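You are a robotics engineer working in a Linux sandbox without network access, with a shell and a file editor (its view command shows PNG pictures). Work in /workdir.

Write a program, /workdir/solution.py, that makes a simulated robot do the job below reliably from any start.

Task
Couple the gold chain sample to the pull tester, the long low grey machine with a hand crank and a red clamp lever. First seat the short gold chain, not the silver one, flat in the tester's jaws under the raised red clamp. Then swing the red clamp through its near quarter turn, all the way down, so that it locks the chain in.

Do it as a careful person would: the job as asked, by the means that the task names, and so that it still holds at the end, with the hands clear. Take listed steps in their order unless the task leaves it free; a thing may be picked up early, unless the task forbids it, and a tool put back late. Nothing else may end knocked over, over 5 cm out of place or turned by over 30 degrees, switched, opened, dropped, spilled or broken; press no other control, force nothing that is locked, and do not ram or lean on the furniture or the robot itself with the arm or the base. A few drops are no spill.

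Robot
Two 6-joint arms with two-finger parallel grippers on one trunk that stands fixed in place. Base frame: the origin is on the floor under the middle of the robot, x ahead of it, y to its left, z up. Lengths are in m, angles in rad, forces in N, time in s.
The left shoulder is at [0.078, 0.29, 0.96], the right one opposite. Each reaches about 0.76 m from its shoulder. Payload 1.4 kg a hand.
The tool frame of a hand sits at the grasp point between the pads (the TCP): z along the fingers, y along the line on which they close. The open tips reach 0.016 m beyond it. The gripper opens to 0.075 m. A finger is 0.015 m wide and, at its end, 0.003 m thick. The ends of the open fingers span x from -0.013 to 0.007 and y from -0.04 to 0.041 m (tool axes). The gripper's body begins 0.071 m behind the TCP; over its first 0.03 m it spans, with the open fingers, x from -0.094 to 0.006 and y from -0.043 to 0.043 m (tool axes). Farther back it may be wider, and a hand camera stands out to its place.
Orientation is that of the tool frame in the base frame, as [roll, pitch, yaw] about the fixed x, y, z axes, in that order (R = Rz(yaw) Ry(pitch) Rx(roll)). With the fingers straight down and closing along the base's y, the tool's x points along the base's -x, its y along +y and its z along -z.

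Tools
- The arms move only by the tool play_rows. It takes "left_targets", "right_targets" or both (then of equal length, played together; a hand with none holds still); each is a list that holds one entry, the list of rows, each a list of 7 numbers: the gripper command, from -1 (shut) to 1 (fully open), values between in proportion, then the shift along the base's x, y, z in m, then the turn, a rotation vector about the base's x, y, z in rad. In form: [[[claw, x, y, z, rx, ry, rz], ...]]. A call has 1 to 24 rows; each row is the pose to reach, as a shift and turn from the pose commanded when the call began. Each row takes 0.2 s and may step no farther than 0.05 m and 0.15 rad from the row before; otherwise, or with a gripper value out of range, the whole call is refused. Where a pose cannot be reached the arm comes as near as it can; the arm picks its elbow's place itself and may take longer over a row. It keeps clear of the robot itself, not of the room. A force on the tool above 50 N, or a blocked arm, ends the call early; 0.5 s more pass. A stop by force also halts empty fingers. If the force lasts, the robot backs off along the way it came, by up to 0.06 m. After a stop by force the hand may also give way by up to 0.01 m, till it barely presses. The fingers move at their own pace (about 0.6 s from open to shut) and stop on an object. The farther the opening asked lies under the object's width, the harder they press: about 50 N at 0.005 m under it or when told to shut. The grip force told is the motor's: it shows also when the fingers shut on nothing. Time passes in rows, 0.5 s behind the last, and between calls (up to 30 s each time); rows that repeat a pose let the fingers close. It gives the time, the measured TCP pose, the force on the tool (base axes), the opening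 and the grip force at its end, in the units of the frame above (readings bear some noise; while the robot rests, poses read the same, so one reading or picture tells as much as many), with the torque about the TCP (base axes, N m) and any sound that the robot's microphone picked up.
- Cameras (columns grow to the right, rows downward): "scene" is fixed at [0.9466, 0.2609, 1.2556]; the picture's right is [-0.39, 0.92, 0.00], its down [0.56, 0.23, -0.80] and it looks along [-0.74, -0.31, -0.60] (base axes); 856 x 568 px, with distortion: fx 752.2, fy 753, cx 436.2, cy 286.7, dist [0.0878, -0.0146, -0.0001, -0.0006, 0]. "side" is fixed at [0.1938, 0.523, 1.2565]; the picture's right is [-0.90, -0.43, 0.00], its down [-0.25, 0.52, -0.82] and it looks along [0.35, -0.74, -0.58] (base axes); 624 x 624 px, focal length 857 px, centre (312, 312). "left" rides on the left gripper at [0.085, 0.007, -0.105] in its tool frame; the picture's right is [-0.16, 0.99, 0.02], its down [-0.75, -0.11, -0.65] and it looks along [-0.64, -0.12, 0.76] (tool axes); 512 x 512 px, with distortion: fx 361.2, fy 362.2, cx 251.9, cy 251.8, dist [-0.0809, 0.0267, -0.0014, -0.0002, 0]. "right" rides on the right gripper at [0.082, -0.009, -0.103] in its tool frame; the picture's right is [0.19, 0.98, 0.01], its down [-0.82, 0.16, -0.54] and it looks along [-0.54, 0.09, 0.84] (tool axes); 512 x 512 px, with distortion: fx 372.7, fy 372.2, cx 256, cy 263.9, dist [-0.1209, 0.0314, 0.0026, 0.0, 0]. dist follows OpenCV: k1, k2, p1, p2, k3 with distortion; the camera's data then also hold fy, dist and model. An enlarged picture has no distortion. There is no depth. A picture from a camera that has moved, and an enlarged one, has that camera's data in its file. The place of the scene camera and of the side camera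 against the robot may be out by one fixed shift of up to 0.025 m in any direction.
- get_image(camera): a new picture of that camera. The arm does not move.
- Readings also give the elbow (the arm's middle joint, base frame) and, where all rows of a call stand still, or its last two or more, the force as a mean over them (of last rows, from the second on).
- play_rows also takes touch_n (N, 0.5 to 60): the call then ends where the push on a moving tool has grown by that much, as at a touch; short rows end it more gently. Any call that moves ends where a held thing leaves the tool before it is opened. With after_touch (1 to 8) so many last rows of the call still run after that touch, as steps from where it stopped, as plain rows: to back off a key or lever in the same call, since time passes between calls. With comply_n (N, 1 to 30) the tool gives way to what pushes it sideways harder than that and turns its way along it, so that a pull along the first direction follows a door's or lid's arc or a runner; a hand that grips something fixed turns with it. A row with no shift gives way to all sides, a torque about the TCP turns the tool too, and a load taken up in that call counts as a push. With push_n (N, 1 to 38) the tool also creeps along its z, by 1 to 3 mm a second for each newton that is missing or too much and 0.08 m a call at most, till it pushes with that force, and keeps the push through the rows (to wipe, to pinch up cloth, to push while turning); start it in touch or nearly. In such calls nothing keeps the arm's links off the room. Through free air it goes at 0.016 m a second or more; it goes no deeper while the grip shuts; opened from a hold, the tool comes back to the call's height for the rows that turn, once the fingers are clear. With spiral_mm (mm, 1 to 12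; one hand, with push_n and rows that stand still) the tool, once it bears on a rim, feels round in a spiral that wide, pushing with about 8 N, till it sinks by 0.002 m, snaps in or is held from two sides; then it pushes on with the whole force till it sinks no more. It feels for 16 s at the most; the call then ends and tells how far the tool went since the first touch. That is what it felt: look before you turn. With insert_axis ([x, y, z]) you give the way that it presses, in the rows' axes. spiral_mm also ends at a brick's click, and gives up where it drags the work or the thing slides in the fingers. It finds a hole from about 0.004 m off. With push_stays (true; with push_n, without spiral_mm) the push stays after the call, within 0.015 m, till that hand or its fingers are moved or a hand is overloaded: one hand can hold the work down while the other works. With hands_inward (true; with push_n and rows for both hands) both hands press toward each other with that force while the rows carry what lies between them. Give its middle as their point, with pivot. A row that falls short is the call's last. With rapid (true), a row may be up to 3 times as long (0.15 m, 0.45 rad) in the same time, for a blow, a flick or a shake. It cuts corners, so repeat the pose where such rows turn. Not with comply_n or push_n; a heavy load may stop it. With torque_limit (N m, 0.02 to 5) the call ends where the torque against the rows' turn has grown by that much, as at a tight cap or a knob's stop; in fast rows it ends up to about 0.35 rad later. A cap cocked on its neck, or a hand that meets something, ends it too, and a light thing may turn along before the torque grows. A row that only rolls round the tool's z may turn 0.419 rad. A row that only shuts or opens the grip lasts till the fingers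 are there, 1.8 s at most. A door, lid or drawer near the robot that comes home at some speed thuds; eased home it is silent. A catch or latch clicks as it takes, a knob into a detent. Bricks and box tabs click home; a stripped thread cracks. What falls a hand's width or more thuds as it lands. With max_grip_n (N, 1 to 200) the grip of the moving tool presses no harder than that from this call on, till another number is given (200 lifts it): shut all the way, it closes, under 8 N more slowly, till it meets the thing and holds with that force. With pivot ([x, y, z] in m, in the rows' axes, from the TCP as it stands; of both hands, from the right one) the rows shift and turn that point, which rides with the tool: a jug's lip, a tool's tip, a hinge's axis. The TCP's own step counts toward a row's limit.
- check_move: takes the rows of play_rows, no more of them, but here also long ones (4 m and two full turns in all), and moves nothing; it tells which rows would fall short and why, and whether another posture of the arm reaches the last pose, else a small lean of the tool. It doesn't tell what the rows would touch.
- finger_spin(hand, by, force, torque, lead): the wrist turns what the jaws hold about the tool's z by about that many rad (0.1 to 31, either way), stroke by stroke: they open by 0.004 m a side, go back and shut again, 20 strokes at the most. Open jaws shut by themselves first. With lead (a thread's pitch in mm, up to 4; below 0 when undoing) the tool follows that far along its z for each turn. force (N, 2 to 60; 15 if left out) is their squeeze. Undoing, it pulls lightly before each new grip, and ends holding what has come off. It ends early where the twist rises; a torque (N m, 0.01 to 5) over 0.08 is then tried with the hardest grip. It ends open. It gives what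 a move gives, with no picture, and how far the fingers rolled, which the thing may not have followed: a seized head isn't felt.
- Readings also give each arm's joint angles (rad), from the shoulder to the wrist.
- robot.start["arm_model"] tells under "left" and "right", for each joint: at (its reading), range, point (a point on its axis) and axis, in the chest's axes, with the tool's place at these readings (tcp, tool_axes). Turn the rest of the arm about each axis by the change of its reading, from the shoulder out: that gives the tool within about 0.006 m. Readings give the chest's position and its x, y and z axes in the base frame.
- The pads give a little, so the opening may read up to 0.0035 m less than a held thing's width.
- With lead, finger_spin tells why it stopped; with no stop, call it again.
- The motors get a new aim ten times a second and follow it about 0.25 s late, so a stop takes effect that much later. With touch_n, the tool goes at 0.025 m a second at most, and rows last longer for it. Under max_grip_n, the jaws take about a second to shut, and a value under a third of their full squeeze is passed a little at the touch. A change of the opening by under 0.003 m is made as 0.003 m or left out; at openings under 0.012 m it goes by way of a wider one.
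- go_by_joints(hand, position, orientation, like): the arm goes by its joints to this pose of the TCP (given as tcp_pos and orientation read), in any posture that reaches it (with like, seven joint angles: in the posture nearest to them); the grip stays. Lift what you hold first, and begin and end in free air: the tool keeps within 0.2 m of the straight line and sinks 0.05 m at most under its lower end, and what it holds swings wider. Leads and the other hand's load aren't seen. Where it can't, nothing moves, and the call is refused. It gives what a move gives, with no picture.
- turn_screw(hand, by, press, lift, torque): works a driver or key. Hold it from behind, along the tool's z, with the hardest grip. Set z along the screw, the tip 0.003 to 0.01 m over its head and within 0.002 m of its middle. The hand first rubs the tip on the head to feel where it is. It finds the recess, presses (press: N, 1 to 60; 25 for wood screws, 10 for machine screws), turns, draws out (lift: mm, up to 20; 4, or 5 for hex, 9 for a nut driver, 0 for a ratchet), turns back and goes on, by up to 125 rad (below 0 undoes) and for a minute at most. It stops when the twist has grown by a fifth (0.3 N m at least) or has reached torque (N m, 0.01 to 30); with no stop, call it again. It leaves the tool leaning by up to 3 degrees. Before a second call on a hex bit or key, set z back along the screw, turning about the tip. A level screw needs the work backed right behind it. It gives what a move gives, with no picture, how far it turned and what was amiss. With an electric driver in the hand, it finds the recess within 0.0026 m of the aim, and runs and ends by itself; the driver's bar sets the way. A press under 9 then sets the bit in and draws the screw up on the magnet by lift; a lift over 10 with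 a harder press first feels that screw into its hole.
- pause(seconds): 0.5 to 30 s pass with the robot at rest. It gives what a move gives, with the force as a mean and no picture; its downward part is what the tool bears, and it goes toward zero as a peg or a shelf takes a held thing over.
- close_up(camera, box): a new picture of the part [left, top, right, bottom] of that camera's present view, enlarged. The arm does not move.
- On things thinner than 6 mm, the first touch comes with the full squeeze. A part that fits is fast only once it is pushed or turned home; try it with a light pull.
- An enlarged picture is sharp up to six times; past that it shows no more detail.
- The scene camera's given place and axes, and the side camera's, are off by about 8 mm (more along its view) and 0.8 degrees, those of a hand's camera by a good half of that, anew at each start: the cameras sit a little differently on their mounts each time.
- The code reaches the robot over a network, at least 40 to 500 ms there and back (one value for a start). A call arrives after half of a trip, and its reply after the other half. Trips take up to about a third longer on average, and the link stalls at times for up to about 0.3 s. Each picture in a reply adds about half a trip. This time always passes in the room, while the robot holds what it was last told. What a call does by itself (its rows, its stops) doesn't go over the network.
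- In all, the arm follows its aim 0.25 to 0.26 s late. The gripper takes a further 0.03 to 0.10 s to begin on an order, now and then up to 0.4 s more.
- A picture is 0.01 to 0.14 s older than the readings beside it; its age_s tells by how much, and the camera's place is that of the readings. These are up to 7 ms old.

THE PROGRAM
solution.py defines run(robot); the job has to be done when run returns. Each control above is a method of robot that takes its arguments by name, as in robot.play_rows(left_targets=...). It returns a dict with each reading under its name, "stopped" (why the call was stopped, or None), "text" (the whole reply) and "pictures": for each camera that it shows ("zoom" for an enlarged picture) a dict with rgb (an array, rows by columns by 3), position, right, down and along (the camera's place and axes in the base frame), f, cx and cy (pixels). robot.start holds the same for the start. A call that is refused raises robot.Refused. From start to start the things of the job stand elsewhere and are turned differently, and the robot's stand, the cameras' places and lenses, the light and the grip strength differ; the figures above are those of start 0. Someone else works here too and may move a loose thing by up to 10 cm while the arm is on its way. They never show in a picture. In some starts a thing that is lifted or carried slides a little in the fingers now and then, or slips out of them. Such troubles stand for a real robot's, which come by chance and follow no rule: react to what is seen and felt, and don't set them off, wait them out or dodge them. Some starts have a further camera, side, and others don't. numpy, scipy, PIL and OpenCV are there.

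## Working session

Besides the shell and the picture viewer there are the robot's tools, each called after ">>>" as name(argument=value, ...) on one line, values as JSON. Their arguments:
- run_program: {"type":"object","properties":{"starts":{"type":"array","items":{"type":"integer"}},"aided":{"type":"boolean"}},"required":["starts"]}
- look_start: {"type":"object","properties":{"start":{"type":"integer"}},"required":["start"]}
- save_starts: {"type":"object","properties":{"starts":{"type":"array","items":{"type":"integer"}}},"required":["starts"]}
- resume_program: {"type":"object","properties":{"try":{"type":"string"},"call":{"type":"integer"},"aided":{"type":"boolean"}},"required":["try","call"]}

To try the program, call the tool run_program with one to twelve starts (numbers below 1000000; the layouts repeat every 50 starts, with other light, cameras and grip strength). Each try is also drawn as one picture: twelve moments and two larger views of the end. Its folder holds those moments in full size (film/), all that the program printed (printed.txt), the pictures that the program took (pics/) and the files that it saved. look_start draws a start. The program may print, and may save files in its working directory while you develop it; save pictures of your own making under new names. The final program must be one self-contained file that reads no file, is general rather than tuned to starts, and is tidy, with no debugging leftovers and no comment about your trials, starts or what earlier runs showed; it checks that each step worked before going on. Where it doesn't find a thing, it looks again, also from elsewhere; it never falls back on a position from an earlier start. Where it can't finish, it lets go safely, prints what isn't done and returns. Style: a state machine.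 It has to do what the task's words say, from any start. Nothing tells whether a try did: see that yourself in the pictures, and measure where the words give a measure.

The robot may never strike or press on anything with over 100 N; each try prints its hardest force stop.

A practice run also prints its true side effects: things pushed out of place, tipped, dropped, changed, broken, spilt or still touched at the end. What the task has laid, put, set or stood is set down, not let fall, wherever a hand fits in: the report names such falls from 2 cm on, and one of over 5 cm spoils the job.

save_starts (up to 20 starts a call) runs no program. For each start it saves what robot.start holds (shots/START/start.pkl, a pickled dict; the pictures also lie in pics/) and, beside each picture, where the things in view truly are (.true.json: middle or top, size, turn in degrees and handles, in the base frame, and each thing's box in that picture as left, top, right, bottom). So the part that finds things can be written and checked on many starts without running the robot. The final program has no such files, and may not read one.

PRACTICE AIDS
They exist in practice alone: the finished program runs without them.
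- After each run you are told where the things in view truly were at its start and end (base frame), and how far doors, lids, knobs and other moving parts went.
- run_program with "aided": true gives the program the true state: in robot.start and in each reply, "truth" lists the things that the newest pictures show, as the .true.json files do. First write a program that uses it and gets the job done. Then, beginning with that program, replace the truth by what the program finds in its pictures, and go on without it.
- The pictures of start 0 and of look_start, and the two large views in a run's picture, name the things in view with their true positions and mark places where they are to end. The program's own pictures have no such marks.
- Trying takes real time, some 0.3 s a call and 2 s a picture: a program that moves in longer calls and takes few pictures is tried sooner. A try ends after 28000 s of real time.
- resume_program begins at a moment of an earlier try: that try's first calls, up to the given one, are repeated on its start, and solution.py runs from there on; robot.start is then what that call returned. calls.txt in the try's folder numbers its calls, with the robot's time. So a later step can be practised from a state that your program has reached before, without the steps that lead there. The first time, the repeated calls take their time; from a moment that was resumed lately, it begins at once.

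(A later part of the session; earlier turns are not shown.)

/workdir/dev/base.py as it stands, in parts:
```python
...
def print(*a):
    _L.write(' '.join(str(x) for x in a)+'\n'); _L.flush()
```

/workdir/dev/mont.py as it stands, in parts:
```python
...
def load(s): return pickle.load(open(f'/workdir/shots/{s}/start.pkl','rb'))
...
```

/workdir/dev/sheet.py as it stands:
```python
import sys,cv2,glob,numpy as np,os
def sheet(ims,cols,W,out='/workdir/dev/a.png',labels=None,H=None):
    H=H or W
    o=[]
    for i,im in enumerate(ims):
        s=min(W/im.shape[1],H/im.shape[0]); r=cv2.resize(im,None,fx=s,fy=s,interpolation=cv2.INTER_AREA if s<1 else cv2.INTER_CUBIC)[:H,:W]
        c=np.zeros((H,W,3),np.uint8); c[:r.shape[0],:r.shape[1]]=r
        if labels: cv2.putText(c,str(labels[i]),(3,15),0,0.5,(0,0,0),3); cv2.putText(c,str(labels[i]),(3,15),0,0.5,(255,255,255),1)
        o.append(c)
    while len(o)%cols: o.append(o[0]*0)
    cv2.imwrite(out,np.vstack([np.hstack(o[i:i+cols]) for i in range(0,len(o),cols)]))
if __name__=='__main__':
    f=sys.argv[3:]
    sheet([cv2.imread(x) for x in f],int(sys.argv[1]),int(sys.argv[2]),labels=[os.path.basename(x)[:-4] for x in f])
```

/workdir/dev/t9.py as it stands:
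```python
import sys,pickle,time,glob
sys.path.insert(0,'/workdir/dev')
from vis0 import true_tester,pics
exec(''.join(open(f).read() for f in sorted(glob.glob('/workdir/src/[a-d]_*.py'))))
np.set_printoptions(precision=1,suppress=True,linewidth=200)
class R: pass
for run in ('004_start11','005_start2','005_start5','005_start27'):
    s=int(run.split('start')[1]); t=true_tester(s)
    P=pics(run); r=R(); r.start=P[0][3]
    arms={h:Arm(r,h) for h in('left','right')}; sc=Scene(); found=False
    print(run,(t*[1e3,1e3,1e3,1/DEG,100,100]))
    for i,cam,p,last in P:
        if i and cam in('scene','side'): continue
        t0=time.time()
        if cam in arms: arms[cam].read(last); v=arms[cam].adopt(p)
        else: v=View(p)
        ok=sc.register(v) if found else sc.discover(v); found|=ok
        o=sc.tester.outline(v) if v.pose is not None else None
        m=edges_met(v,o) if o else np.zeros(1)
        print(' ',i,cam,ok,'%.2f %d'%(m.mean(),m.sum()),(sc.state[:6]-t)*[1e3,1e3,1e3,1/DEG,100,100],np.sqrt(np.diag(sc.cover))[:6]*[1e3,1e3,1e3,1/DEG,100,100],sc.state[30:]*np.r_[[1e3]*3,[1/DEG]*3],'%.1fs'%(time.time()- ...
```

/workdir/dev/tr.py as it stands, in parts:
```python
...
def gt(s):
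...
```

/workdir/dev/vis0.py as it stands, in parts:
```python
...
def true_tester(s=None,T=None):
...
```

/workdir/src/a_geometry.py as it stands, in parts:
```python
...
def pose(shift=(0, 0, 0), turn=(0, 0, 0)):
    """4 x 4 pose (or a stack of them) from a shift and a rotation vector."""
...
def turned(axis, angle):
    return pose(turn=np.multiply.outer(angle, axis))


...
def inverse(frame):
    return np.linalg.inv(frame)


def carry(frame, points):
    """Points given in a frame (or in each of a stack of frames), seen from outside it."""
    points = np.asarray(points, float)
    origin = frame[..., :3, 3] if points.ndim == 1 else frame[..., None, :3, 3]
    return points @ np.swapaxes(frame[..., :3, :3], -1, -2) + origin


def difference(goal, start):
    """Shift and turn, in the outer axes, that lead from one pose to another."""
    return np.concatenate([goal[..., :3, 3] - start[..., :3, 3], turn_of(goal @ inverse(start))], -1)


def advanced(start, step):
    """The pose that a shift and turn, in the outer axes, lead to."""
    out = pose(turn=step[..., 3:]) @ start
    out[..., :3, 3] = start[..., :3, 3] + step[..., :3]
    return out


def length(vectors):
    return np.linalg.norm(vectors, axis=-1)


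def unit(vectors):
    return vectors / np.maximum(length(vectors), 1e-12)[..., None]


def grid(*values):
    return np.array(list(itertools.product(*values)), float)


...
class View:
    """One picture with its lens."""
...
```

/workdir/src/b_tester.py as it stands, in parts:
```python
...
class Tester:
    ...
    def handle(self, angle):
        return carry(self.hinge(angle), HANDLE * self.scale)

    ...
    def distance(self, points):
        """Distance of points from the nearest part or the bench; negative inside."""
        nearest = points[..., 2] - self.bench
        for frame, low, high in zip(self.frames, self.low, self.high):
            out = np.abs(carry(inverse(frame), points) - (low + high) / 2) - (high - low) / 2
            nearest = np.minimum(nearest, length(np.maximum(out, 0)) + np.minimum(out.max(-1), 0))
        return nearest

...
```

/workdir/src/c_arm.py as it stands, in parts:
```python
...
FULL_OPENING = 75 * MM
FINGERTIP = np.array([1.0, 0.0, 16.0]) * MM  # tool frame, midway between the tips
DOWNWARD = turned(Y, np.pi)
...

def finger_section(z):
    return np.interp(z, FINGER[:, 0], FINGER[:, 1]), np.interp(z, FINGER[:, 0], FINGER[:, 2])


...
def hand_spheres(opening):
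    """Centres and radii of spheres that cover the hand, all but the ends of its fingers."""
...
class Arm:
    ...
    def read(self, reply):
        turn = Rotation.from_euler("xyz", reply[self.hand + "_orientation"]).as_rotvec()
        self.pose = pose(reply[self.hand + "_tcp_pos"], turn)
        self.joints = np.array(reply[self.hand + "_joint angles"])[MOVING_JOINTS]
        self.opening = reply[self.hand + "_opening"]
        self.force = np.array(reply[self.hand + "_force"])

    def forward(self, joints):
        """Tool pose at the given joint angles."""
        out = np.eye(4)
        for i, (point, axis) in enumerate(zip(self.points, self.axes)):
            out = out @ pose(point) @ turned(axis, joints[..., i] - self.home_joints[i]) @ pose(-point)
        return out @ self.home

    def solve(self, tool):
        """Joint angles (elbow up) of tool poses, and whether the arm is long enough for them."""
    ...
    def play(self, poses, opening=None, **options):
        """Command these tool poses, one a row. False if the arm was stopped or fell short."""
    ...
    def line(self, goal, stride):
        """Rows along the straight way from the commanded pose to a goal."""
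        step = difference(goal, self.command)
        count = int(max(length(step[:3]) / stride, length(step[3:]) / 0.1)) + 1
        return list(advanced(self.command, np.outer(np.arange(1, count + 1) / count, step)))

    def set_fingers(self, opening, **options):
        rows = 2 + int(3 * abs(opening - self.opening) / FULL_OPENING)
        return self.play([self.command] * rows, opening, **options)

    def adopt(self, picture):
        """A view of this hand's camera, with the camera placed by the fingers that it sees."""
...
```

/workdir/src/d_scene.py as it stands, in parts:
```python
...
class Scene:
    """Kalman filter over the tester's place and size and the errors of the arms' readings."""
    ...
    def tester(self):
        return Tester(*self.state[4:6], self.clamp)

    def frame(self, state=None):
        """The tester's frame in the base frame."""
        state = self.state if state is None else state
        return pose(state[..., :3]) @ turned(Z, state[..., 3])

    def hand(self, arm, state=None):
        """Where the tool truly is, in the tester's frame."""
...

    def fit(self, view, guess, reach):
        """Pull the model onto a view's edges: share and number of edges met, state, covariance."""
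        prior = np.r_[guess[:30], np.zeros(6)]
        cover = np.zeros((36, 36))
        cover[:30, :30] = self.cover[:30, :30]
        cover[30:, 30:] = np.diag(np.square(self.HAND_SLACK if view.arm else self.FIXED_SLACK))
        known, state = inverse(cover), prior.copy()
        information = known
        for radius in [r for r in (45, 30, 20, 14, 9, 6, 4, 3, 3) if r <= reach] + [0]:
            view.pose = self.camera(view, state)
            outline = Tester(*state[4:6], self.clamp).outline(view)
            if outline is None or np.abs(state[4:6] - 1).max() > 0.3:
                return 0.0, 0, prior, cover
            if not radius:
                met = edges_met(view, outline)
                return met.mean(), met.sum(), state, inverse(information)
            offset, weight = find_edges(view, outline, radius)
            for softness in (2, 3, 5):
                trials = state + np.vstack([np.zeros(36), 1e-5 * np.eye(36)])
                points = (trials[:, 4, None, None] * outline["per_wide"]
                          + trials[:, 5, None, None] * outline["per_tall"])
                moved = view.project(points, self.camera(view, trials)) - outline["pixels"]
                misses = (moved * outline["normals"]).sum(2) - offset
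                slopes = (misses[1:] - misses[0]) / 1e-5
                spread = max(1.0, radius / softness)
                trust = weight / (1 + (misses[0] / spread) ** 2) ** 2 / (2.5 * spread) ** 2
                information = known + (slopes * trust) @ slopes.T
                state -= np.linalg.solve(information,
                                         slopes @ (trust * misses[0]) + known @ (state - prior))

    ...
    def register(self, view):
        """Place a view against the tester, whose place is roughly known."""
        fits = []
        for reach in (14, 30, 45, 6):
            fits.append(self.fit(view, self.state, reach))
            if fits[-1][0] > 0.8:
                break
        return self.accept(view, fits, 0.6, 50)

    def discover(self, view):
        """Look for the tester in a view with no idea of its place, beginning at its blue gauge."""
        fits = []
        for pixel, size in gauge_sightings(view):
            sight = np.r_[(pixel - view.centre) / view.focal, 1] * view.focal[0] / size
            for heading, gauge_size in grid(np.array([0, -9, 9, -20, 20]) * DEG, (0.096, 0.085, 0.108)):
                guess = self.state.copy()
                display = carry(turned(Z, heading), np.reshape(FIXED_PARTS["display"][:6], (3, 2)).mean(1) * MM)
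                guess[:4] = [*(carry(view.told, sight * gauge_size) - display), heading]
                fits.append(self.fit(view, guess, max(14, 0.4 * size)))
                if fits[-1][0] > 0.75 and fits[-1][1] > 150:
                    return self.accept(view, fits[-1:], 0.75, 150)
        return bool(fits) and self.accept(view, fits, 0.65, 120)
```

```bash
cd /workdir && export OMP_NUM_THREADS=1 && python - <<'E'
import re
p='src/d_scene.py'; s=open(p).read()
s=s.replace('''    def fit(self, view, guess, reach):
        """Pull the model onto a view's edges: share and number of edges met, state, covariance."""
        prior = np.r_[guess[:30], np.zeros(6)]
''','''    def fit(self, view, prior, guess, reach):
        """Pull the model onto a view's edges: share and number of edges met, state, covariance."""
        prior, state = np.r_[prior[:30], np.zeros(6)], np.r_[guess[:30], np.zeros(6)]
''')
s=s.replace('''        known, state = inverse(cover), prior.copy()
        information = known
''','''        information = known = inverse(cover)
''')
s=s.replace('''        fits = []
        for reach in (14, 30, 45, 6):
            fits.append(self.fit(view, self.state, reach))
            if fits[-1][0] > 0.8:
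''','''        doubt = np.sqrt(self.cover[4, 4])  # a larger tester farther off looks the same
        sizes = (0, -0.6, 0.6, -1.2, 1.2, -1.8, 1.8) if doubt > 0.03 else [0]
        fits = []
        for reach, size in grid((14, 30, 45, 6), sizes):
            fits.append(self.fit(view, self.state, self.state + size * self.cover[4] / doubt, reach))
            if fits[-1][0] > 0.8:
''')
s=s.replace("self.fit(view, guess, max(14","self.fit(view, guess, guess, max(14")
open(p,'w').write(s)
E
python dev/t9.py | grep -A8 start27
cat > src/f_pilot.py <<'E'


# ---------------------------------------------------------------------------- moving about

class Setback(Exception):
    """A step did not work."""


class Pilot(Arm):
    """An arm steered by true tool poses in the tester's frame."""

    STAND_FRONT = 0.12  # base x up to which the robot's own stand and shoulders reach

    def __init__(self, robot, hand, scene):
        super().__init__(robot, hand)
        self.scene = scene
        self.load = None  # pose of a held chain in the tool's frame
        self.rest = pose((0.30, 0.40 * self.side, 1.13)) @ turned(Z, 0.4 * self.side) @ tilted(40 * DEG)

    @property
    def tool(self):
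        return self.scene.hand(self)

    def reaches(self, tools, spare=0.06):
        return self.scene.joints(self, tools, spare)[1]

    def bearing(self, point):
        """Heading from the arm's base to a point."""
        way = point - carry(inverse(self.scene.frame()), self.points[0])
        return np.arctan2(way[..., 1], way[..., 0])

    def clearance(self, tools, opening, load=None):
        """Least distance of the hand at each pose from the tester, the bench and the robot's stand."""
        centres, radii = hand_spheres(opening)
        if load is not None:
            links = carry(load, np.outer(np.linspace(-0.5, 0.5, 5), CHAIN_SIZE * X))
            centres, radii = np.r_[centres, links], np.r_[radii, np.zeros(5)]
        points = carry(tools, centres)
        ahead = carry(self.scene.frame(), points)[..., 0] - self.STAND_FRONT
        return (np.minimum(self.scene.tester.distance(points), ahead) - radii).min(-1)

    def look(self):
        view = self.adopt(self.robot.get_image(camera=self.hand)["pictures"][self.hand])
        self.scene.register(view)
        return view

    def follow(self, path, stride, opening=None, **options):
        """Run along a path of tool poses in rows of even length."""
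        joints = self.scene.joints(self, path)[0]
        joints = np.r_[[self.solve(self.command)[0]], joints[1:]]
        poses = self.forward(joints)
        steps = difference(poses[1:], poses[:-1])
        way = np.r_[0, np.maximum(length(steps[:, :3]) / stride, length(steps[:, 3:]) / 0.1).cumsum()]
        marks = np.linspace(0, way[-1], int(way[-1]) + 2)[1:]
        rows = np.stack([np.interp(marks, way, joint) for joint in joints.T], 1)
        return self.play(self.forward(rows), opening, **options)

    def route(self, goal):
        """The lowest and straightest path to a goal that keeps clear of things, or None."""
        ends = np.array([self.tool, goal])
        share = np.linspace(0, 1, 41)[:, None]
        first, last = self.solve(self.scene.frame() @ ends)[0]
        swung = inverse(self.scene.frame()) @ self.forward(first + share * (last - first))
        bow = swung[:, :3, 3] - (ends[0, :3, 3] * (1 - share) + ends[1, :3, 3] * share)
        ramp = np.minimum(1, 4 * np.minimum(share, 1 - share))
        at_ends = np.minimum(self.clearance(ends, self.opening, self.load), 20 * MM) - 2 * MM
        needed = np.interp(share[:, 0], (0, 0.3, 0.7, 1), (at_ends[0], 18 * MM, 18 * MM, at_ends[1]))
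        for lift, back, straight in grid((0, 0.03, 0.06, 0.1, 0.15), (0, 0.04, 0.08), (1, 0)):
            path = pose(ramp * (lift * Z - back * X) - straight * bow) @ swung
            if (self.reaches(path[3:], 0.0).all()
                    and (self.clearance(path, self.opening, self.load) >= needed).all()):
                return path
        return None

    def travel(self, goal, opening=None):
        path = self.route(goal)
        if path is None:
            raise Setback(f"the {self.hand} hand has no free way")
        if not self.follow(path, 0.04 if self.load is None else 0.025, opening):
            raise Setback(f"the {self.hand} arm was stopped on its way")

    def glide(self, goal, stride=8 * MM, opening=None, **options):
        """Go a short way in a straight line."""
        path = advanced(self.tool, np.outer(np.linspace(0, 1, 9), difference(goal, self.tool)))
        return self.follow(path, stride, opening, **options)

    def nudge(self, step):
        """Shift and turn the commanded pose by a small step in the tester's axes."""
        step = (np.reshape(step, (2, 3)) @ self.scene.frame()[:3, :3].T).ravel()
        return self.play(self.line(advanced(self.command, step), 4 * MM))

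    def settle(self, goal, tolerance=1.2 * MM):
        """Make up for what the soft joints fall short of a goal."""
        for _ in range(4):
            miss = difference(goal, self.tool)
            if length(miss * [1, 1, 0.4, 0.05, 0.05, 0.05]) < tolerance:
                break
            self.nudge(np.clip(0.9 * miss, -0.05, 0.05) * min(1, 8 * MM / length(miss[:3])))

    def park(self):
        goal = inverse(self.scene.frame()) @ self.rest
        if length(difference(goal, self.tool)[:3]) > 0.05:
            self.travel(goal)

    def viewpoints(self, target, distance):
        """Tool poses from which the camera sees a point well clear of the fingers, best first."""
        options = grid(np.arange(-10, 60, 10) * DEG, np.arange(-60, 61, 20) * DEG, (1, 0.85, 1.2, 1.5))
        tilt, swing, farther = options.T
        sight = carry(self.mount, np.outer(farther * distance, unit(np.array([0, -0.3, 1]))))
        tools = pose(target) @ turned(Z, self.bearing(target) + swing) @ tilted(tilt) @ pose(-sight)
        good = self.reaches(tools) & (self.clearance(tools, FULL_OPENING) > 45 * MM)
        cost = np.abs(tilt) + 0.5 * np.abs(self.bearing(target) / 2 + swing) + 2 * np.abs(np.log(farther))
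        return tools[good][cost[good].argsort()]
E
python - <<'E'
p='/workdir/src/c_arm.py'; s=open(p).read()
s=s.replace('''def finger_section(z):''','''def tilted(angle):
    """The fingers pointing down and, by this angle, ahead."""
    return turned(Y, -angle) @ DOWNWARD


def finger_section(z):''')
open(p,'w').write(s)
E
cat > dev/t10.py <<'E'
import sys,pickle,time,glob
sys.path.insert(0,'/workdir/dev')
from vis0 import true_tester,pics
from tr import gt
exec(''.join(open(f).read() for f in sorted(glob.glob('/workdir/src/[a-f]_*.py'))))
np.set_printoptions(precision=2,suppress=True,linewidth=200)
class R: pass
def holding(chain,flip,pitch,roll): return chain@turned(X,roll)@turned(Z,flip)@tilted(pitch)@pose(-FINGERTIP)
for s in range(40):
    r=R(); r.start=pickle.load(open(f'/workdir/shots/{s}/start.pkl','rb')); t=true_tester(s); T=gt(s)
    sc=Scene(); sc.state[:6]=t; c=T['chain test length']
    chain=inverse(sc.frame())@pose([*c['centre'][:2],c['foot_top_z'][0]],[0,0,c['yaw']*DEG])
    out=[]
    for h in('left','right'):
        a=Pilot(r,h,sc)
        O=grid((0,np.pi),np.arange(-20,46,5)*DEG,np.arange(-20,21,5)*DEG); G=holding(chain,*O.T)
        ok=a.reaches(G)&a.reaches(pose(Z*.05)@G,0.03)&(a.clearance(G,.035)>4*MM)
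        P=grid((0,np.pi),np.arange(-20,46,5)*DEG,np.arange(-60,-9,5)*DEG); S=holding(turned(Z,np.pi/2),*P.T)
        S=pose(np.outer(np.sin(-P[:,2])*.011,Z))@S
        okp=a.reaches(S)&a.reaches(pose([-.025,0,.045])@S,0.03)&(a.clearance(S,.022)>3*MM)
        best=None
        for o in O[ok]:
            m=okp&(abs(P[:,1]-o[1])<1e-6)
            for p in P[m]:
                cost=3*abs(o[2])+abs(p[2])+0.3*abs(o[1])
                if best is None or cost<best[0]: best=(cost,o/DEG,p/DEG)
        out.append(f'{h[0]} pick {"%2d"%round(abs(O[ok][:,2]).min()/DEG) if ok.any() else "--"} place {round(abs(P[okp][:,2]).min()/DEG) if okp.any() else "--"} '+('pitch %3d roll %3d -> %3d %3d'%(*best[1][1:].round(),best[2][0],round(best[2][2])) if best else ' '*30))
    print('%2d'%s,t[:3],chain[:2,3],'%4d'%c['yaw'],'|',' | '.join(out))
E
python dev/t10.py
```

```text
005_start27 [526.4 -39.8 708.7   3.3  92.8  89.6]
  0 scene True 0.91 323 [ 61.7  62.3 -65.6  -0.1   9.    8.8] [39.5 40.9 49.1  1.1  6.7  6.6] [ 0.1  0.1  0.9 -0.  -0.1  0.2] 0.1s
  0 right True 0.93 214 [-1.8 -3.1  5.6 -0.4 -1.  -0.9] [17.  10.8 17.6  1.   3.7  3.7] [-0.1  0.1  0.   0.   0.  -0. ] 0.4s
  0 left True 0.86 245 [-2.8 -0.1 -0.9 -0.3  0.2 -0.4] [ 9.5  5.5 10.2  0.8  2.3  2.5] [-0.1 -0.  -0.1 -0.1  0.  -0. ] 0.2s
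  0 side True 0.97 312 [ 0.3  1.1 -2.9 -0.2  0.7  0.1] [7.4 5.  8.3 0.6 1.7 1.8] [-16.7  -1.9   4.5   0.2  -0.2  -0. ] 0.1s
  8 left True 0.88 333 [-0.4  1.  -2.6 -0.1  0.6 -0. ] [7.  4.8 7.9 0.6 1.6 1.7] [ 0.2 -0.2 -0.2  0.1  0.1 -0. ] 0.2s
  10 left True 0.92 404 [-2.1  0.8 -0.3  0.   0.1 -0.6] [5.4 4.6 6.  0.5 1.1 1.1] [ 0.3 -0.2  0.1  0.   0.1  0. ] 0.3s
  12 left True 0.93 426 [-2.9  1.2  1.1  0.2 -0.2 -1. ] [4.6 4.4 4.8 0.5 0.7 0.8] [ 0.8 -0.8 -0.   0.   0.1  0.1] 0.4s
  14 left True 0.89 256 [-2.8  1.7  1.   0.2 -0.2 -1. ] [4.2 4.3 4.5 0.5 0.7 0.8] [ 0.  -0.1  0.3 -0.   0.2  0. ] 0.4s
 0 [0.61 0.02 0.7 ] [-0.12  0.1 ]   18 | l pick  0 place 20 pitch  15 roll   0 -> 180 -20 | r pick  0 place 20 pitch  20 roll  10 ->   0 -35
 1 [ 0.59 -0.05  0.86] [-0.17  0.16]  154 | l pick  0 place 30 pitch  15 roll   0 -> 180 -30 | r pick  5 place 15 pitch  -5 roll  -5 -> 180 -15
 2 [ 0.57 -0.04  0.79] [-0.1   0.25]   68 | l pick  0 place 20 pitch  20 roll   0 -> 180 -20 | r pick  0 place 15                               
 3 [0.58 0.   0.7 ] [-0.14 -0.13]  148 | l pick  0 place 20 pitch  25 roll   0 -> 180 -20 | r pick  0 place 15 pitch  10 roll   0 ->   0 -20
 4 [ 0.55 -0.12  0.77] [-0.09  0.39]   87 | l pick  0 place 25 pitch  25 roll   0 -> 180 -25 | r pick -- place 15                               
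 5 [ 0.61 -0.09  0.78] [-0.09  0.04]   42 | l pick 10 place 40 pitch  20 roll -10 -> 180 -40 | r pick  0 place 15 pitch  15 roll   0 ->   0 -15
 6 [ 0.54 -0.13  0.76] [-0.13 -0.07]  160 | l pick  0 place 25 pitch  25 roll   5 -> 180 -25 | r pick  0 place 15 pitch   5 roll   0 ->   0 -15
 7 [ 0.61 -0.07  0.67] [-0.18  0.25] -149 | l pick  0 place 30 pitch -15 roll   0 ->   0 -30 | r pick  0 place 15                               
 8 [ 0.53 -0.02  0.71] [-0.17 -0.  ]   69 | l pick  0 place 15 pitch  10 roll   0 -> 180 -15 | r pick  0 place 15 pitch   0 roll   0 ->   0 -15
 9 [ 0.57 -0.06  0.93] [-0.15  0.08]   65 | l pick  0 place 30 pitch -10 roll   0 ->   0 -30 | r pick  0 place 20 pitch  15 roll   0 ->   0 -20
10 [ 0.55 -0.13  0.76] [-0.19  0.11]   67 | l pick  0 place 25 pitch  25 roll   0 -> 180 -25 | r pick  0 place 15 pitch   0 roll   0 ->   0 -15
11 [ 0.56 -0.02  0.76] [-0.18 -0.06]  147 | l pick  0 place 15 pitch  15 roll   0 -> 180 -15 | r pick  0 place 15 pitch   0 roll   0 -> 180 -15
12 [ 0.57 -0.03  0.88] [-0.12  0.09]  179 | l pick  0 place 25 pitch  20 roll   0 -> 180 -25 | r pick  0 place 15 pitch  20 roll   0 ->   0 -30
13 [0.59 0.03 0.77] [-0.21  0.01]  174 | l pick  0 place 15 pitch  15 roll   0 -> 180 -15 | r pick  0 place 20 pitch   0 roll   0 -> 180 -20
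14 [0.57 0.01 0.69] [-0.1   0.03]  128 | l pick  0 place 15 pitch  10 roll   0 -> 180 -15 | r pick  0 place 15 pitch  15 roll   0 ->   0 -15
15 [ 0.62 -0.04  0.77] [-0.2   0.05]  139 | l pick  0 place 25 pitch  25 roll   0 -> 180 -25 | r pick  0 place 20 pitch   0 roll   0 -> 180 -20
16 [ 0.55 -0.03  0.81] [-0.19  0.14]  -44 | l pick  0 place 20 pitch  15 roll   0 -> 180 -20 | r pick  0 place 15 pitch  -5 roll   0 -> 180 -15
17 [ 0.63 -0.06  0.77] [-0.19 -0.03]   95 | l pick  0 place 30 pitch  20 roll   0 -> 180 -35 | r pick  0 place 15 pitch -10 roll   0 -> 180 -15
18 [ 0.69 -0.14  0.83] [-0.22  0.34]   97 | l pick  0 place --                                | r pick -- place 30                               
19 [ 0.56 -0.11  0.78] [-0.11  0.15]  129 | l pick  0 place 25 pitch  25 roll   0 -> 180 -25 | r pick  5 place 15 pitch   0 roll  -5 ->   0 -15
20 [ 0.6  -0.09  0.77] [-0.19  0.16]  124 | l pick  0 place 30 pitch -10 roll   0 ->   0 -30 | r pick  0 place 15 pitch  -5 roll   0 -> 180 -15
21 [ 0.57 -0.01  0.68] [-0.07  0.14]   95 | l pick 10 place 20 pitch  10 roll -10 -> 180 -20 | r pick -- place 15                               
22 [ 0.55 -0.14  0.8 ] [-0.04  0.26]   46 | l pick  0 place 35 pitch  20 roll   0 -> 180 -35 | r pick  0 place 15                               
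23 [0.58 0.02 0.76] [-0.03  0.24] -103 | l pick  0 place 20 pitch  10 roll   0 -> 180 -20 | r pick -- place 20                               
24 [ 0.73 -0.11  0.84] [-0.19  0.23] -148 | l pick  0 place --                                | r pick -- place 40                               
25 [ 0.63 -0.09  0.83] [-0.2   0.16]  122 | l pick  0 place 35 pitch   0 roll   0 ->   0 -40 | r pick  5 place 20 pitch  -5 roll  -5 -> 180 -20
26 [ 0.62 -0.06  0.82] [-0.07  0.19]  -86 | l pick 20 place 30 pitch   0 roll  20 ->   0 -45 | r pick -- place 15                               
27 [ 0.53 -0.04  0.71] [-0.16  0.07]  -42 | l pick  0 place 15 pitch  10 roll   0 -> 180 -15 | r pick  0 place 15 pitch   0 roll   0 ->   0 -15
28 [ 0.59 -0.11  0.77] [-0.18  0.08]  148 | l pick  0 place 30 pitch  25 roll   0 -> 180 -30 | r pick  0 place 15 pitch   0 roll   0 ->   0 -15
29 [ 0.56 -0.12  0.68] [-0.12  0.09]  -66 | l pick  0 place 25 pitch  25 roll   0 -> 180 -25 | r pick  0 place 15 pitch   0 roll   0 ->   0 -15
30 [ 0.47 -0.2   0.83] [-0.21  0.36]  -18 | l pick  0 place 35 pitch  20 roll   0 -> 180 -35 | r pick  5 place 15 pitch  -5 roll   5 ->   0 -15
31 [ 0.59 -0.07  0.84] [-0.12 -0.1 ]  103 | l pick  0 place 25                                | r pick  0 place 15 pitch  15 roll   0 ->   0 -15
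32 [ 0.6  -0.06  0.8 ] [-0.13  0.36]   13 | l pick  0 place 30 pitch  20 roll   0 -> 180 -30 | r pick -- place 15                               
33 [ 0.62 -0.03  0.89] [-0.14  0.02] -179 | l pick  0 place 35 pitch  20 roll   0 -> 180 -35 | r pick  0 place 25 pitch  10 roll   0 ->   0 -30
34 [ 0.6  -0.12  0.8 ] [-0.16  0.29]   28 | l pick  0 place 40 pitch  20 roll   0 -> 180 -40 | r pick  0 place 15                               
35 [ 0.61 -0.05  0.8 ] [-0.23 -0.16] -141 | l pick 15 place 25 pitch  -5 roll  15 ->   0 -30 | r pick  0 place 15 pitch  -5 roll   0 -> 180 -15
36 [0.52 0.07 0.78] [-0.16  0.37]  -30 | l pick  0 place 15 pitch   5 roll   0 -> 180 -15 | r pick -- place 15                               
37 [ 0.59 -0.11  0.75] [-0.19  0.  ] -120 | l pick  0 place 35 pitch  20 roll   0 -> 180 -35 | r pick  0 place 15 pitch  10 roll   0 ->   0 -15
38 [ 0.58 -0.12  0.72] [-0.15  0.04] -127 | l pick  0 place 30 pitch -15 roll   0 ->   0 -30 | r pick  0 place 15 pitch   0 roll   0 ->   0 -15
39 [0.54 0.02 0.77] [-0.18  0.17] -107 | l pick  0 place 15 pitch  10 roll   0 -> 180 -15 | r pick  0 place 15 pitch  20 roll   0 ->   0 -40
```

```bash
cd /workdir && cat > dev/rec.py <<'E'


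# ======== dev wrapper
import pickle, builtins, time as _time, traceback
np.set_printoptions(precision=1,suppress=True,linewidth=200)
_L=open('dbg.txt','w')
def dbg(*a): _L.write(' '.join(str(x) for x in a)+'\n'); _L.flush()
U6=np.r_[[1e3]*3,[1/DEG]*3]
class Rec:
    def __init__(s,robot): s.r=robot; s.log=[('start',{},robot.start)]; s.start=robot.start; s.Refused=robot.Refused; s.last=robot.start
    def __getattr__(s,n):
        def f(**k):
            r=getattr(s.r,n)(**k); s.log.append((n,k,r))
            if 'left_tcp_pos' in r: s.last=r
            if r.get('stopped') or 'out of reach' in r['text']: dbg('  !!',n,r.get('stopped'),r['text'][:200].replace('\n',' '))
            if r.get('sound'): dbg('  sound',r['sound'])
            return r
        return f
    def save(s): pickle.dump(s.log,open('log.pkl','wb'))
def truth(r):
    T={}
    for t in r['truth']: T.setdefault(t['name'],t)
    return T
def true_tester(T):
    J=np.array(T['pull tester jaws']['top'])
    M=[[0,0,0],[37.1,0,16.1]]; X=[J,T['pull tester clamp']['pivot']]
    for n,m in (('crank',[3,-184.1,47.4]),('power switch',[13.1,85.1,49.5])):
        if 'pull tester '+n in T: M.append(m); X.append(T['pull tester '+n]['pivot'])
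    M=np.array(M)/1e3; X=np.array(X); m=M[:,0]+1j*M[:,1]; x=X[:,0]+1j*X[:,1]
    c=T['chain test length']
    k=((x-x.mean())*np.conj(m-m.mean())).sum(); den=(abs(m-m.mean())**2).sum()
    k0=(c['size'][0]/.082+T['pull tester jaws']['size'][0]/.088)/2*np.exp(1j*np.radians(T['pull tester jaws']['yaw']+90))
    k=(k+k0*0.005)/(den+0.005)
    o=x.mean()-k*m.mean()
    sz,z=np.polyfit(np.r_[M[:,2],-.0486],np.r_[X[:,2],c['foot_top_z'][0]],1)
    return np.array([o.real,o.imag,z,np.angle(k),abs(k),sz])
E
cat > dev/e3.py <<'E'
def holding(chain,flip,pitch,roll): return chain@turned(X,roll)@turned(Z,flip)@tilted(pitch)@pose(-FINGERTIP)
def run(robot):
    robot=Rec(robot)
    try: main(robot)
    except Exception: dbg(traceback.format_exc())
    finally: robot.save()
def main(robot):
    T=truth(robot.start); t=true_tester(T); sc=Scene(); TF=pose(t[:3],[0,0,t[3]])
    A={h:Pilot(robot,h,sc) for h in('left','right')}
    def rep(a,tag,goal=None):
        T=truth(robot.last); c=T.get('chain test length'); k=T.get('pull tester clamp')
        dbg(tag,'t',robot.last['time'],'miss',difference(a.tool,goal)*U6 if goal is not None else '','lag',(a.joints-a.solve(a.command)[0])/DEG,'F',a.force,'op %.1f'%(a.opening*1e3),robot.last[a.hand+'_gripper_force'],
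            '\n      tip',carry(a.tool,FINGERTIP)*1e3,'chain',c and (carry(inverse(TF),c['centre'])*1e3,round(c['yaw']-t[3]/DEG),c['size'],c['foot_top_z']),'handle',k and carry(inverse(TF),k['handles'][0])*1e3)
    found=False
    for cam in ('left','right','scene','side'):
        if cam not in robot.start['pictures']: continue
        p=robot.start['pictures'][cam]; v=A[cam].adopt(p) if cam in A else View(p)
        found|=sc.register(v) if found else sc.discover(v)
    dbg('tester',(sc.state[:6]-t)*[1e3,1e3,1e3,1/DEG,100,100])
    for a in A.values():
        up=pose(Z*max(0,1.05-a.command[2,3]))@a.command
        a.play(a.line(up,0.04)); a.play(a.line(a.rest,0.04))
    c=T['chain test length']; chain=inverse(TF)@pose([*c['centre'][:2],c['foot_top_z'][0]],[0,0,c['yaw']*DEG])
    best=None
    for a in A.values():
        O=grid((0,np.pi),np.arange(-20,46,5)*DEG,np.arange(-20,21,5)*DEG); G=holding(chain,*O.T)
        ok=a.reaches(G)&a.reaches(pose(Z*.05)@G,0.03)&(a.clearance(G,.035)>4*MM)
        P=grid((0,np.pi),np.arange(-20,46,5)*DEG,np.arange(-60,-19,5)*DEG); S=holding(turned(Z,np.pi/2),*P.T)
        S=pose(np.outer(np.sin(-P[:,2])*.0065,Z))@S
        okp=a.reaches(S)&a.reaches(pose([-.025,0,.045])@S,0.03)&(a.clearance(S,.022)>3*MM)
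        for o,g in zip(O[ok],G[ok]):
            m=okp&(abs(P[:,1]-o[1])<1e-6)
            for p,s in zip(P[m],S[m]):
                cost=3*abs(o[2])+abs(p[2])+0.3*abs(o[1])
                if best is None or cost<best[0]: best=(cost,o/DEG,p/DEG,a,g,s)
    _,o,p,a,G,S=best; dbg(a.hand,o,p)
    a.travel(a.viewpoints(np.array([-0.03,0,0]),0.27)[0]); v=a.look(); dbg('tester',v.locked,(sc.state[:6]-t)*[1e3,1e3,1e3,1/DEG,100,100])
    for i in range(2):
        chain[2,3]=sc.tester.bench; G=holding(chain,*o*DEG)
        H=pose(Z*.045)@G; a.travel(H,0.035); rep(a,'hover',H); v=a.look(); a.settle(H); rep(a,'settled %s'%v.locked,H)
        c=truth(robot.last)['chain test length']; c2=inverse(TF)@pose([*c['centre'][:2],c['foot_top_z'][0]],[0,0,c['yaw']*DEG])
        if length(c2[:2,3]-chain[:2,3])<0.003: break
        chain=c2; dbg('moved')
    H=pose(Z*.014)@G; a.glide(H); rep(a,'low',H); a.settle(H); rep(a,'settled',H)
    a.nudge(np.r_[-Z*0.024,0,0,0]); rep(a,'touch',G); a.nudge(np.r_[-Z*0.005,0,0,0]); rep(a,'touch',G); a.look(); rep(a,'seen',G)
    a.set_fingers(0.0); a.set_fingers(0.0); rep(a,'shut',G); a.look()
    a.load=inverse(holding(np.eye(4),o[0]*DEG,o[1]*DEG,0))
    H=pose(Z*.04)@G; a.glide(H); rep(a,'lift',H); a.look()
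    H=pose([-.10,0,.03])@S
    if a.reaches(H): a.travel(H); rep(a,'front',H); a.look()
    H=pose([-.025,0,.045])@S; a.travel(H); rep(a,'over',H); a.look()
    H=pose([0,0,.014])@S; a.glide(H); rep(a,'low',H); a.look(); a.settle(H); rep(a,'settled',H)
    a.nudge(np.r_[-Z*0.02,0,0,0]); rep(a,'touch',S); a.nudge(np.r_[-Z*0.005,0,0,0]); rep(a,'touch',S); a.look(); rep(a,'seen',S)
    a.set_fingers(0.022); rep(a,'open',S); a.look(); a.load=None
    H=a.tool@pose(-Z*0.06); a.glide(H); rep(a,'back',H); a.look(); a.set_fingers(0.075); a.look(); rep(a,'back',H)
    # clamp
    def grips(ang,tilt): return pose(np.array([sc.tester.handle(x) for x in ang]))@tilted(tilt)@pose([0.003,0,-0.005])
    ang=np.linspace(80,0,17)*DEG; best=None
    for b in A.values():
        for tilt in np.arange(30,85,5)*DEG:
            for tilt2 in (tilt,min(tilt,50*DEG)):
                path=grips(ang,np.linspace(tilt,tilt2,17))
                if b.reaches(path).all() and b.reaches(path[0]@pose(-Z*.05)) and b.clearance(path,0.075).min()>0:
                    cost=abs(tilt-45*DEG)+abs(tilt-tilt2)+0.2*(b is not a)
                    if best is None or cost<best[0]: best=(cost,b,path,tilt,tilt2)
    _,b,path,tilt,tilt2=best; dbg('clamp',b.hand,tilt/DEG,tilt2/DEG)
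    if b is not a: a.park()
    a=b; H=path[0]@pose(-Z*.05); a.travel(H,0.075); a.look(); a.settle(H); rep(a,'pre',H)
    a.glide(path[0]); a.settle(path[0]); rep(a,'at',path[0]); a.look()
    a.set_fingers(0.0,max_grip_n=30); rep(a,'grip',path[0]); a.look()
    for i in range(0,16,2):
        a.follow(path[i:i+3],0.006); rep(a,'arc %d'%(ang[i+2]/DEG),path[i+2])
    a.look()
    for i in range(5): a.nudge(np.r_[-Z*0.006,0,0,0]); rep(a,'press',path[-1])
    a.look(); a.nudge(np.r_[Z*0.024,0,0,0]); rep(a,'relax',path[-1])
    a.set_fingers(0.075); rep(a,'open',path[-1]); H=a.tool@pose(-Z*0.06); a.glide(H); a.look(); 
    a.travel(a.viewpoints(np.array([-0.01,0,0]),0.24)[0]); a.look(); a.park(); rep(a,'end')
    dbg([k for k in robot.last if not k.startswith(('left','right'))])
E
cat src/*.py dev/rec.py dev/e3.py > solution.py
```

```text
(no output)
```

>>> run_program(starts=[11,27], aided=true)

```text
start 11: the program ran to its end; ended at 97 s after 75 calls; force stops 0; side effects: none; picture: runs/007_start11/film.png
truly, at the start (base frame, m): chain test length middle [0.379, -0.095, 0.719], turned 147.0 degrees; pull tester jaws top [0.558, -0.019, 0.765], turned -86.0 degrees; pull tester clamp middle [0.59, -0.017, 0.841], turned to 80.0 degrees (shut 0.0, open 80.0); pull tester power switch middle [0.564, 0.072, 0.817], turned to -0.0 degrees (shut 0.0, open 24.0); chain test length middle [0.398, 0.263, 0.719], turned -86.0 degrees; pull tester crank middle [0.579, -0.247, 0.775], turned to 0.0 degrees (shut 0.0, open 360.0)
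truly, at the end (base frame, m): chain test length middle [0.567, -0.013, 0.768], turned 94.0 degrees; pull tester jaws top [0.558, -0.019, 0.765], turned -86.0 degrees; pull tester clamp middle [0.537, -0.021, 0.785], turned to 0.0 degrees (shut 0.0, open 80.0); chain test length middle [0.398, 0.263, 0.719], turned -86.0 degrees
truly, parts that move: pull tester clamp turns from 0 (shut) to 80 (open) degrees: 80 at the start, -0 to 80 on the way, 0 at the end; pull tester power switch turns from 0 (shut) to 24 (open) degrees: -0 at the start, -0 to -0 on the way, -0 at the end; pull tester crank turns from 0 (shut) to 360 (open) degrees: 0 at the start, 0 to 0 on the way, 0 at the end

start 27: the program ran to its end; ended at 113 s after 72 calls; force stops 0; side effects: none; picture: runs/007_start27/film.png
truly, at the start (base frame, m): chain test length middle [0.364, 0.024, 0.668], turned -42.0 degrees; pull tester jaws top [0.526, -0.04, 0.709], turned -87.0 degrees; pull tester clamp middle [0.554, -0.038, 0.775], turned to 80.0 degrees (shut 0.0, open 80.0); pull tester power switch middle [0.533, 0.04, 0.754], turned to -0.0 degrees (shut 0.0, open 24.0); chain test length middle [0.398, 0.271, 0.668], turned -87.0 degrees; pull tester crank middle [0.541, -0.237, 0.717], turned to 0.0 degrees (shut 0.0, open 360.0); magnifying glass middle [0.57, 0.318, 0.674], turned -11.0 degrees
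truly, at the end (base frame, m): chain test length middle [0.533, -0.04, 0.711], turned 92.0 degrees; pull tester jaws top [0.526, -0.04, 0.709], turned -87.0 degrees; pull tester clamp middle [0.508, -0.041, 0.726], turned to -0.0 degrees (shut 0.0, open 80.0); nickel tester power switch middle [0.446, 0.57, 0.753], turned to -0.0 degrees (shut 0.0, open 24.0)
truly, parts that move: pull tester clamp turns from 0 (shut) to 80 (open) degrees: 80 at the start, -0 to 80 on the way, -0 at the end; pull tester power switch turns from 0 (shut) to 24 (open) degrees: -0 at the start, -0 to -0 on the way, -0 at the end; pull tester crank turns from 0 (shut) to 360 (open) degrees: 0 at the start, 0 to 0 on the way, 0 at the end; nickel tester power switch turns from 0 (shut) to 24 (open) degrees: -0 at the start, -0 to -0 on the way, -0 at the end
```

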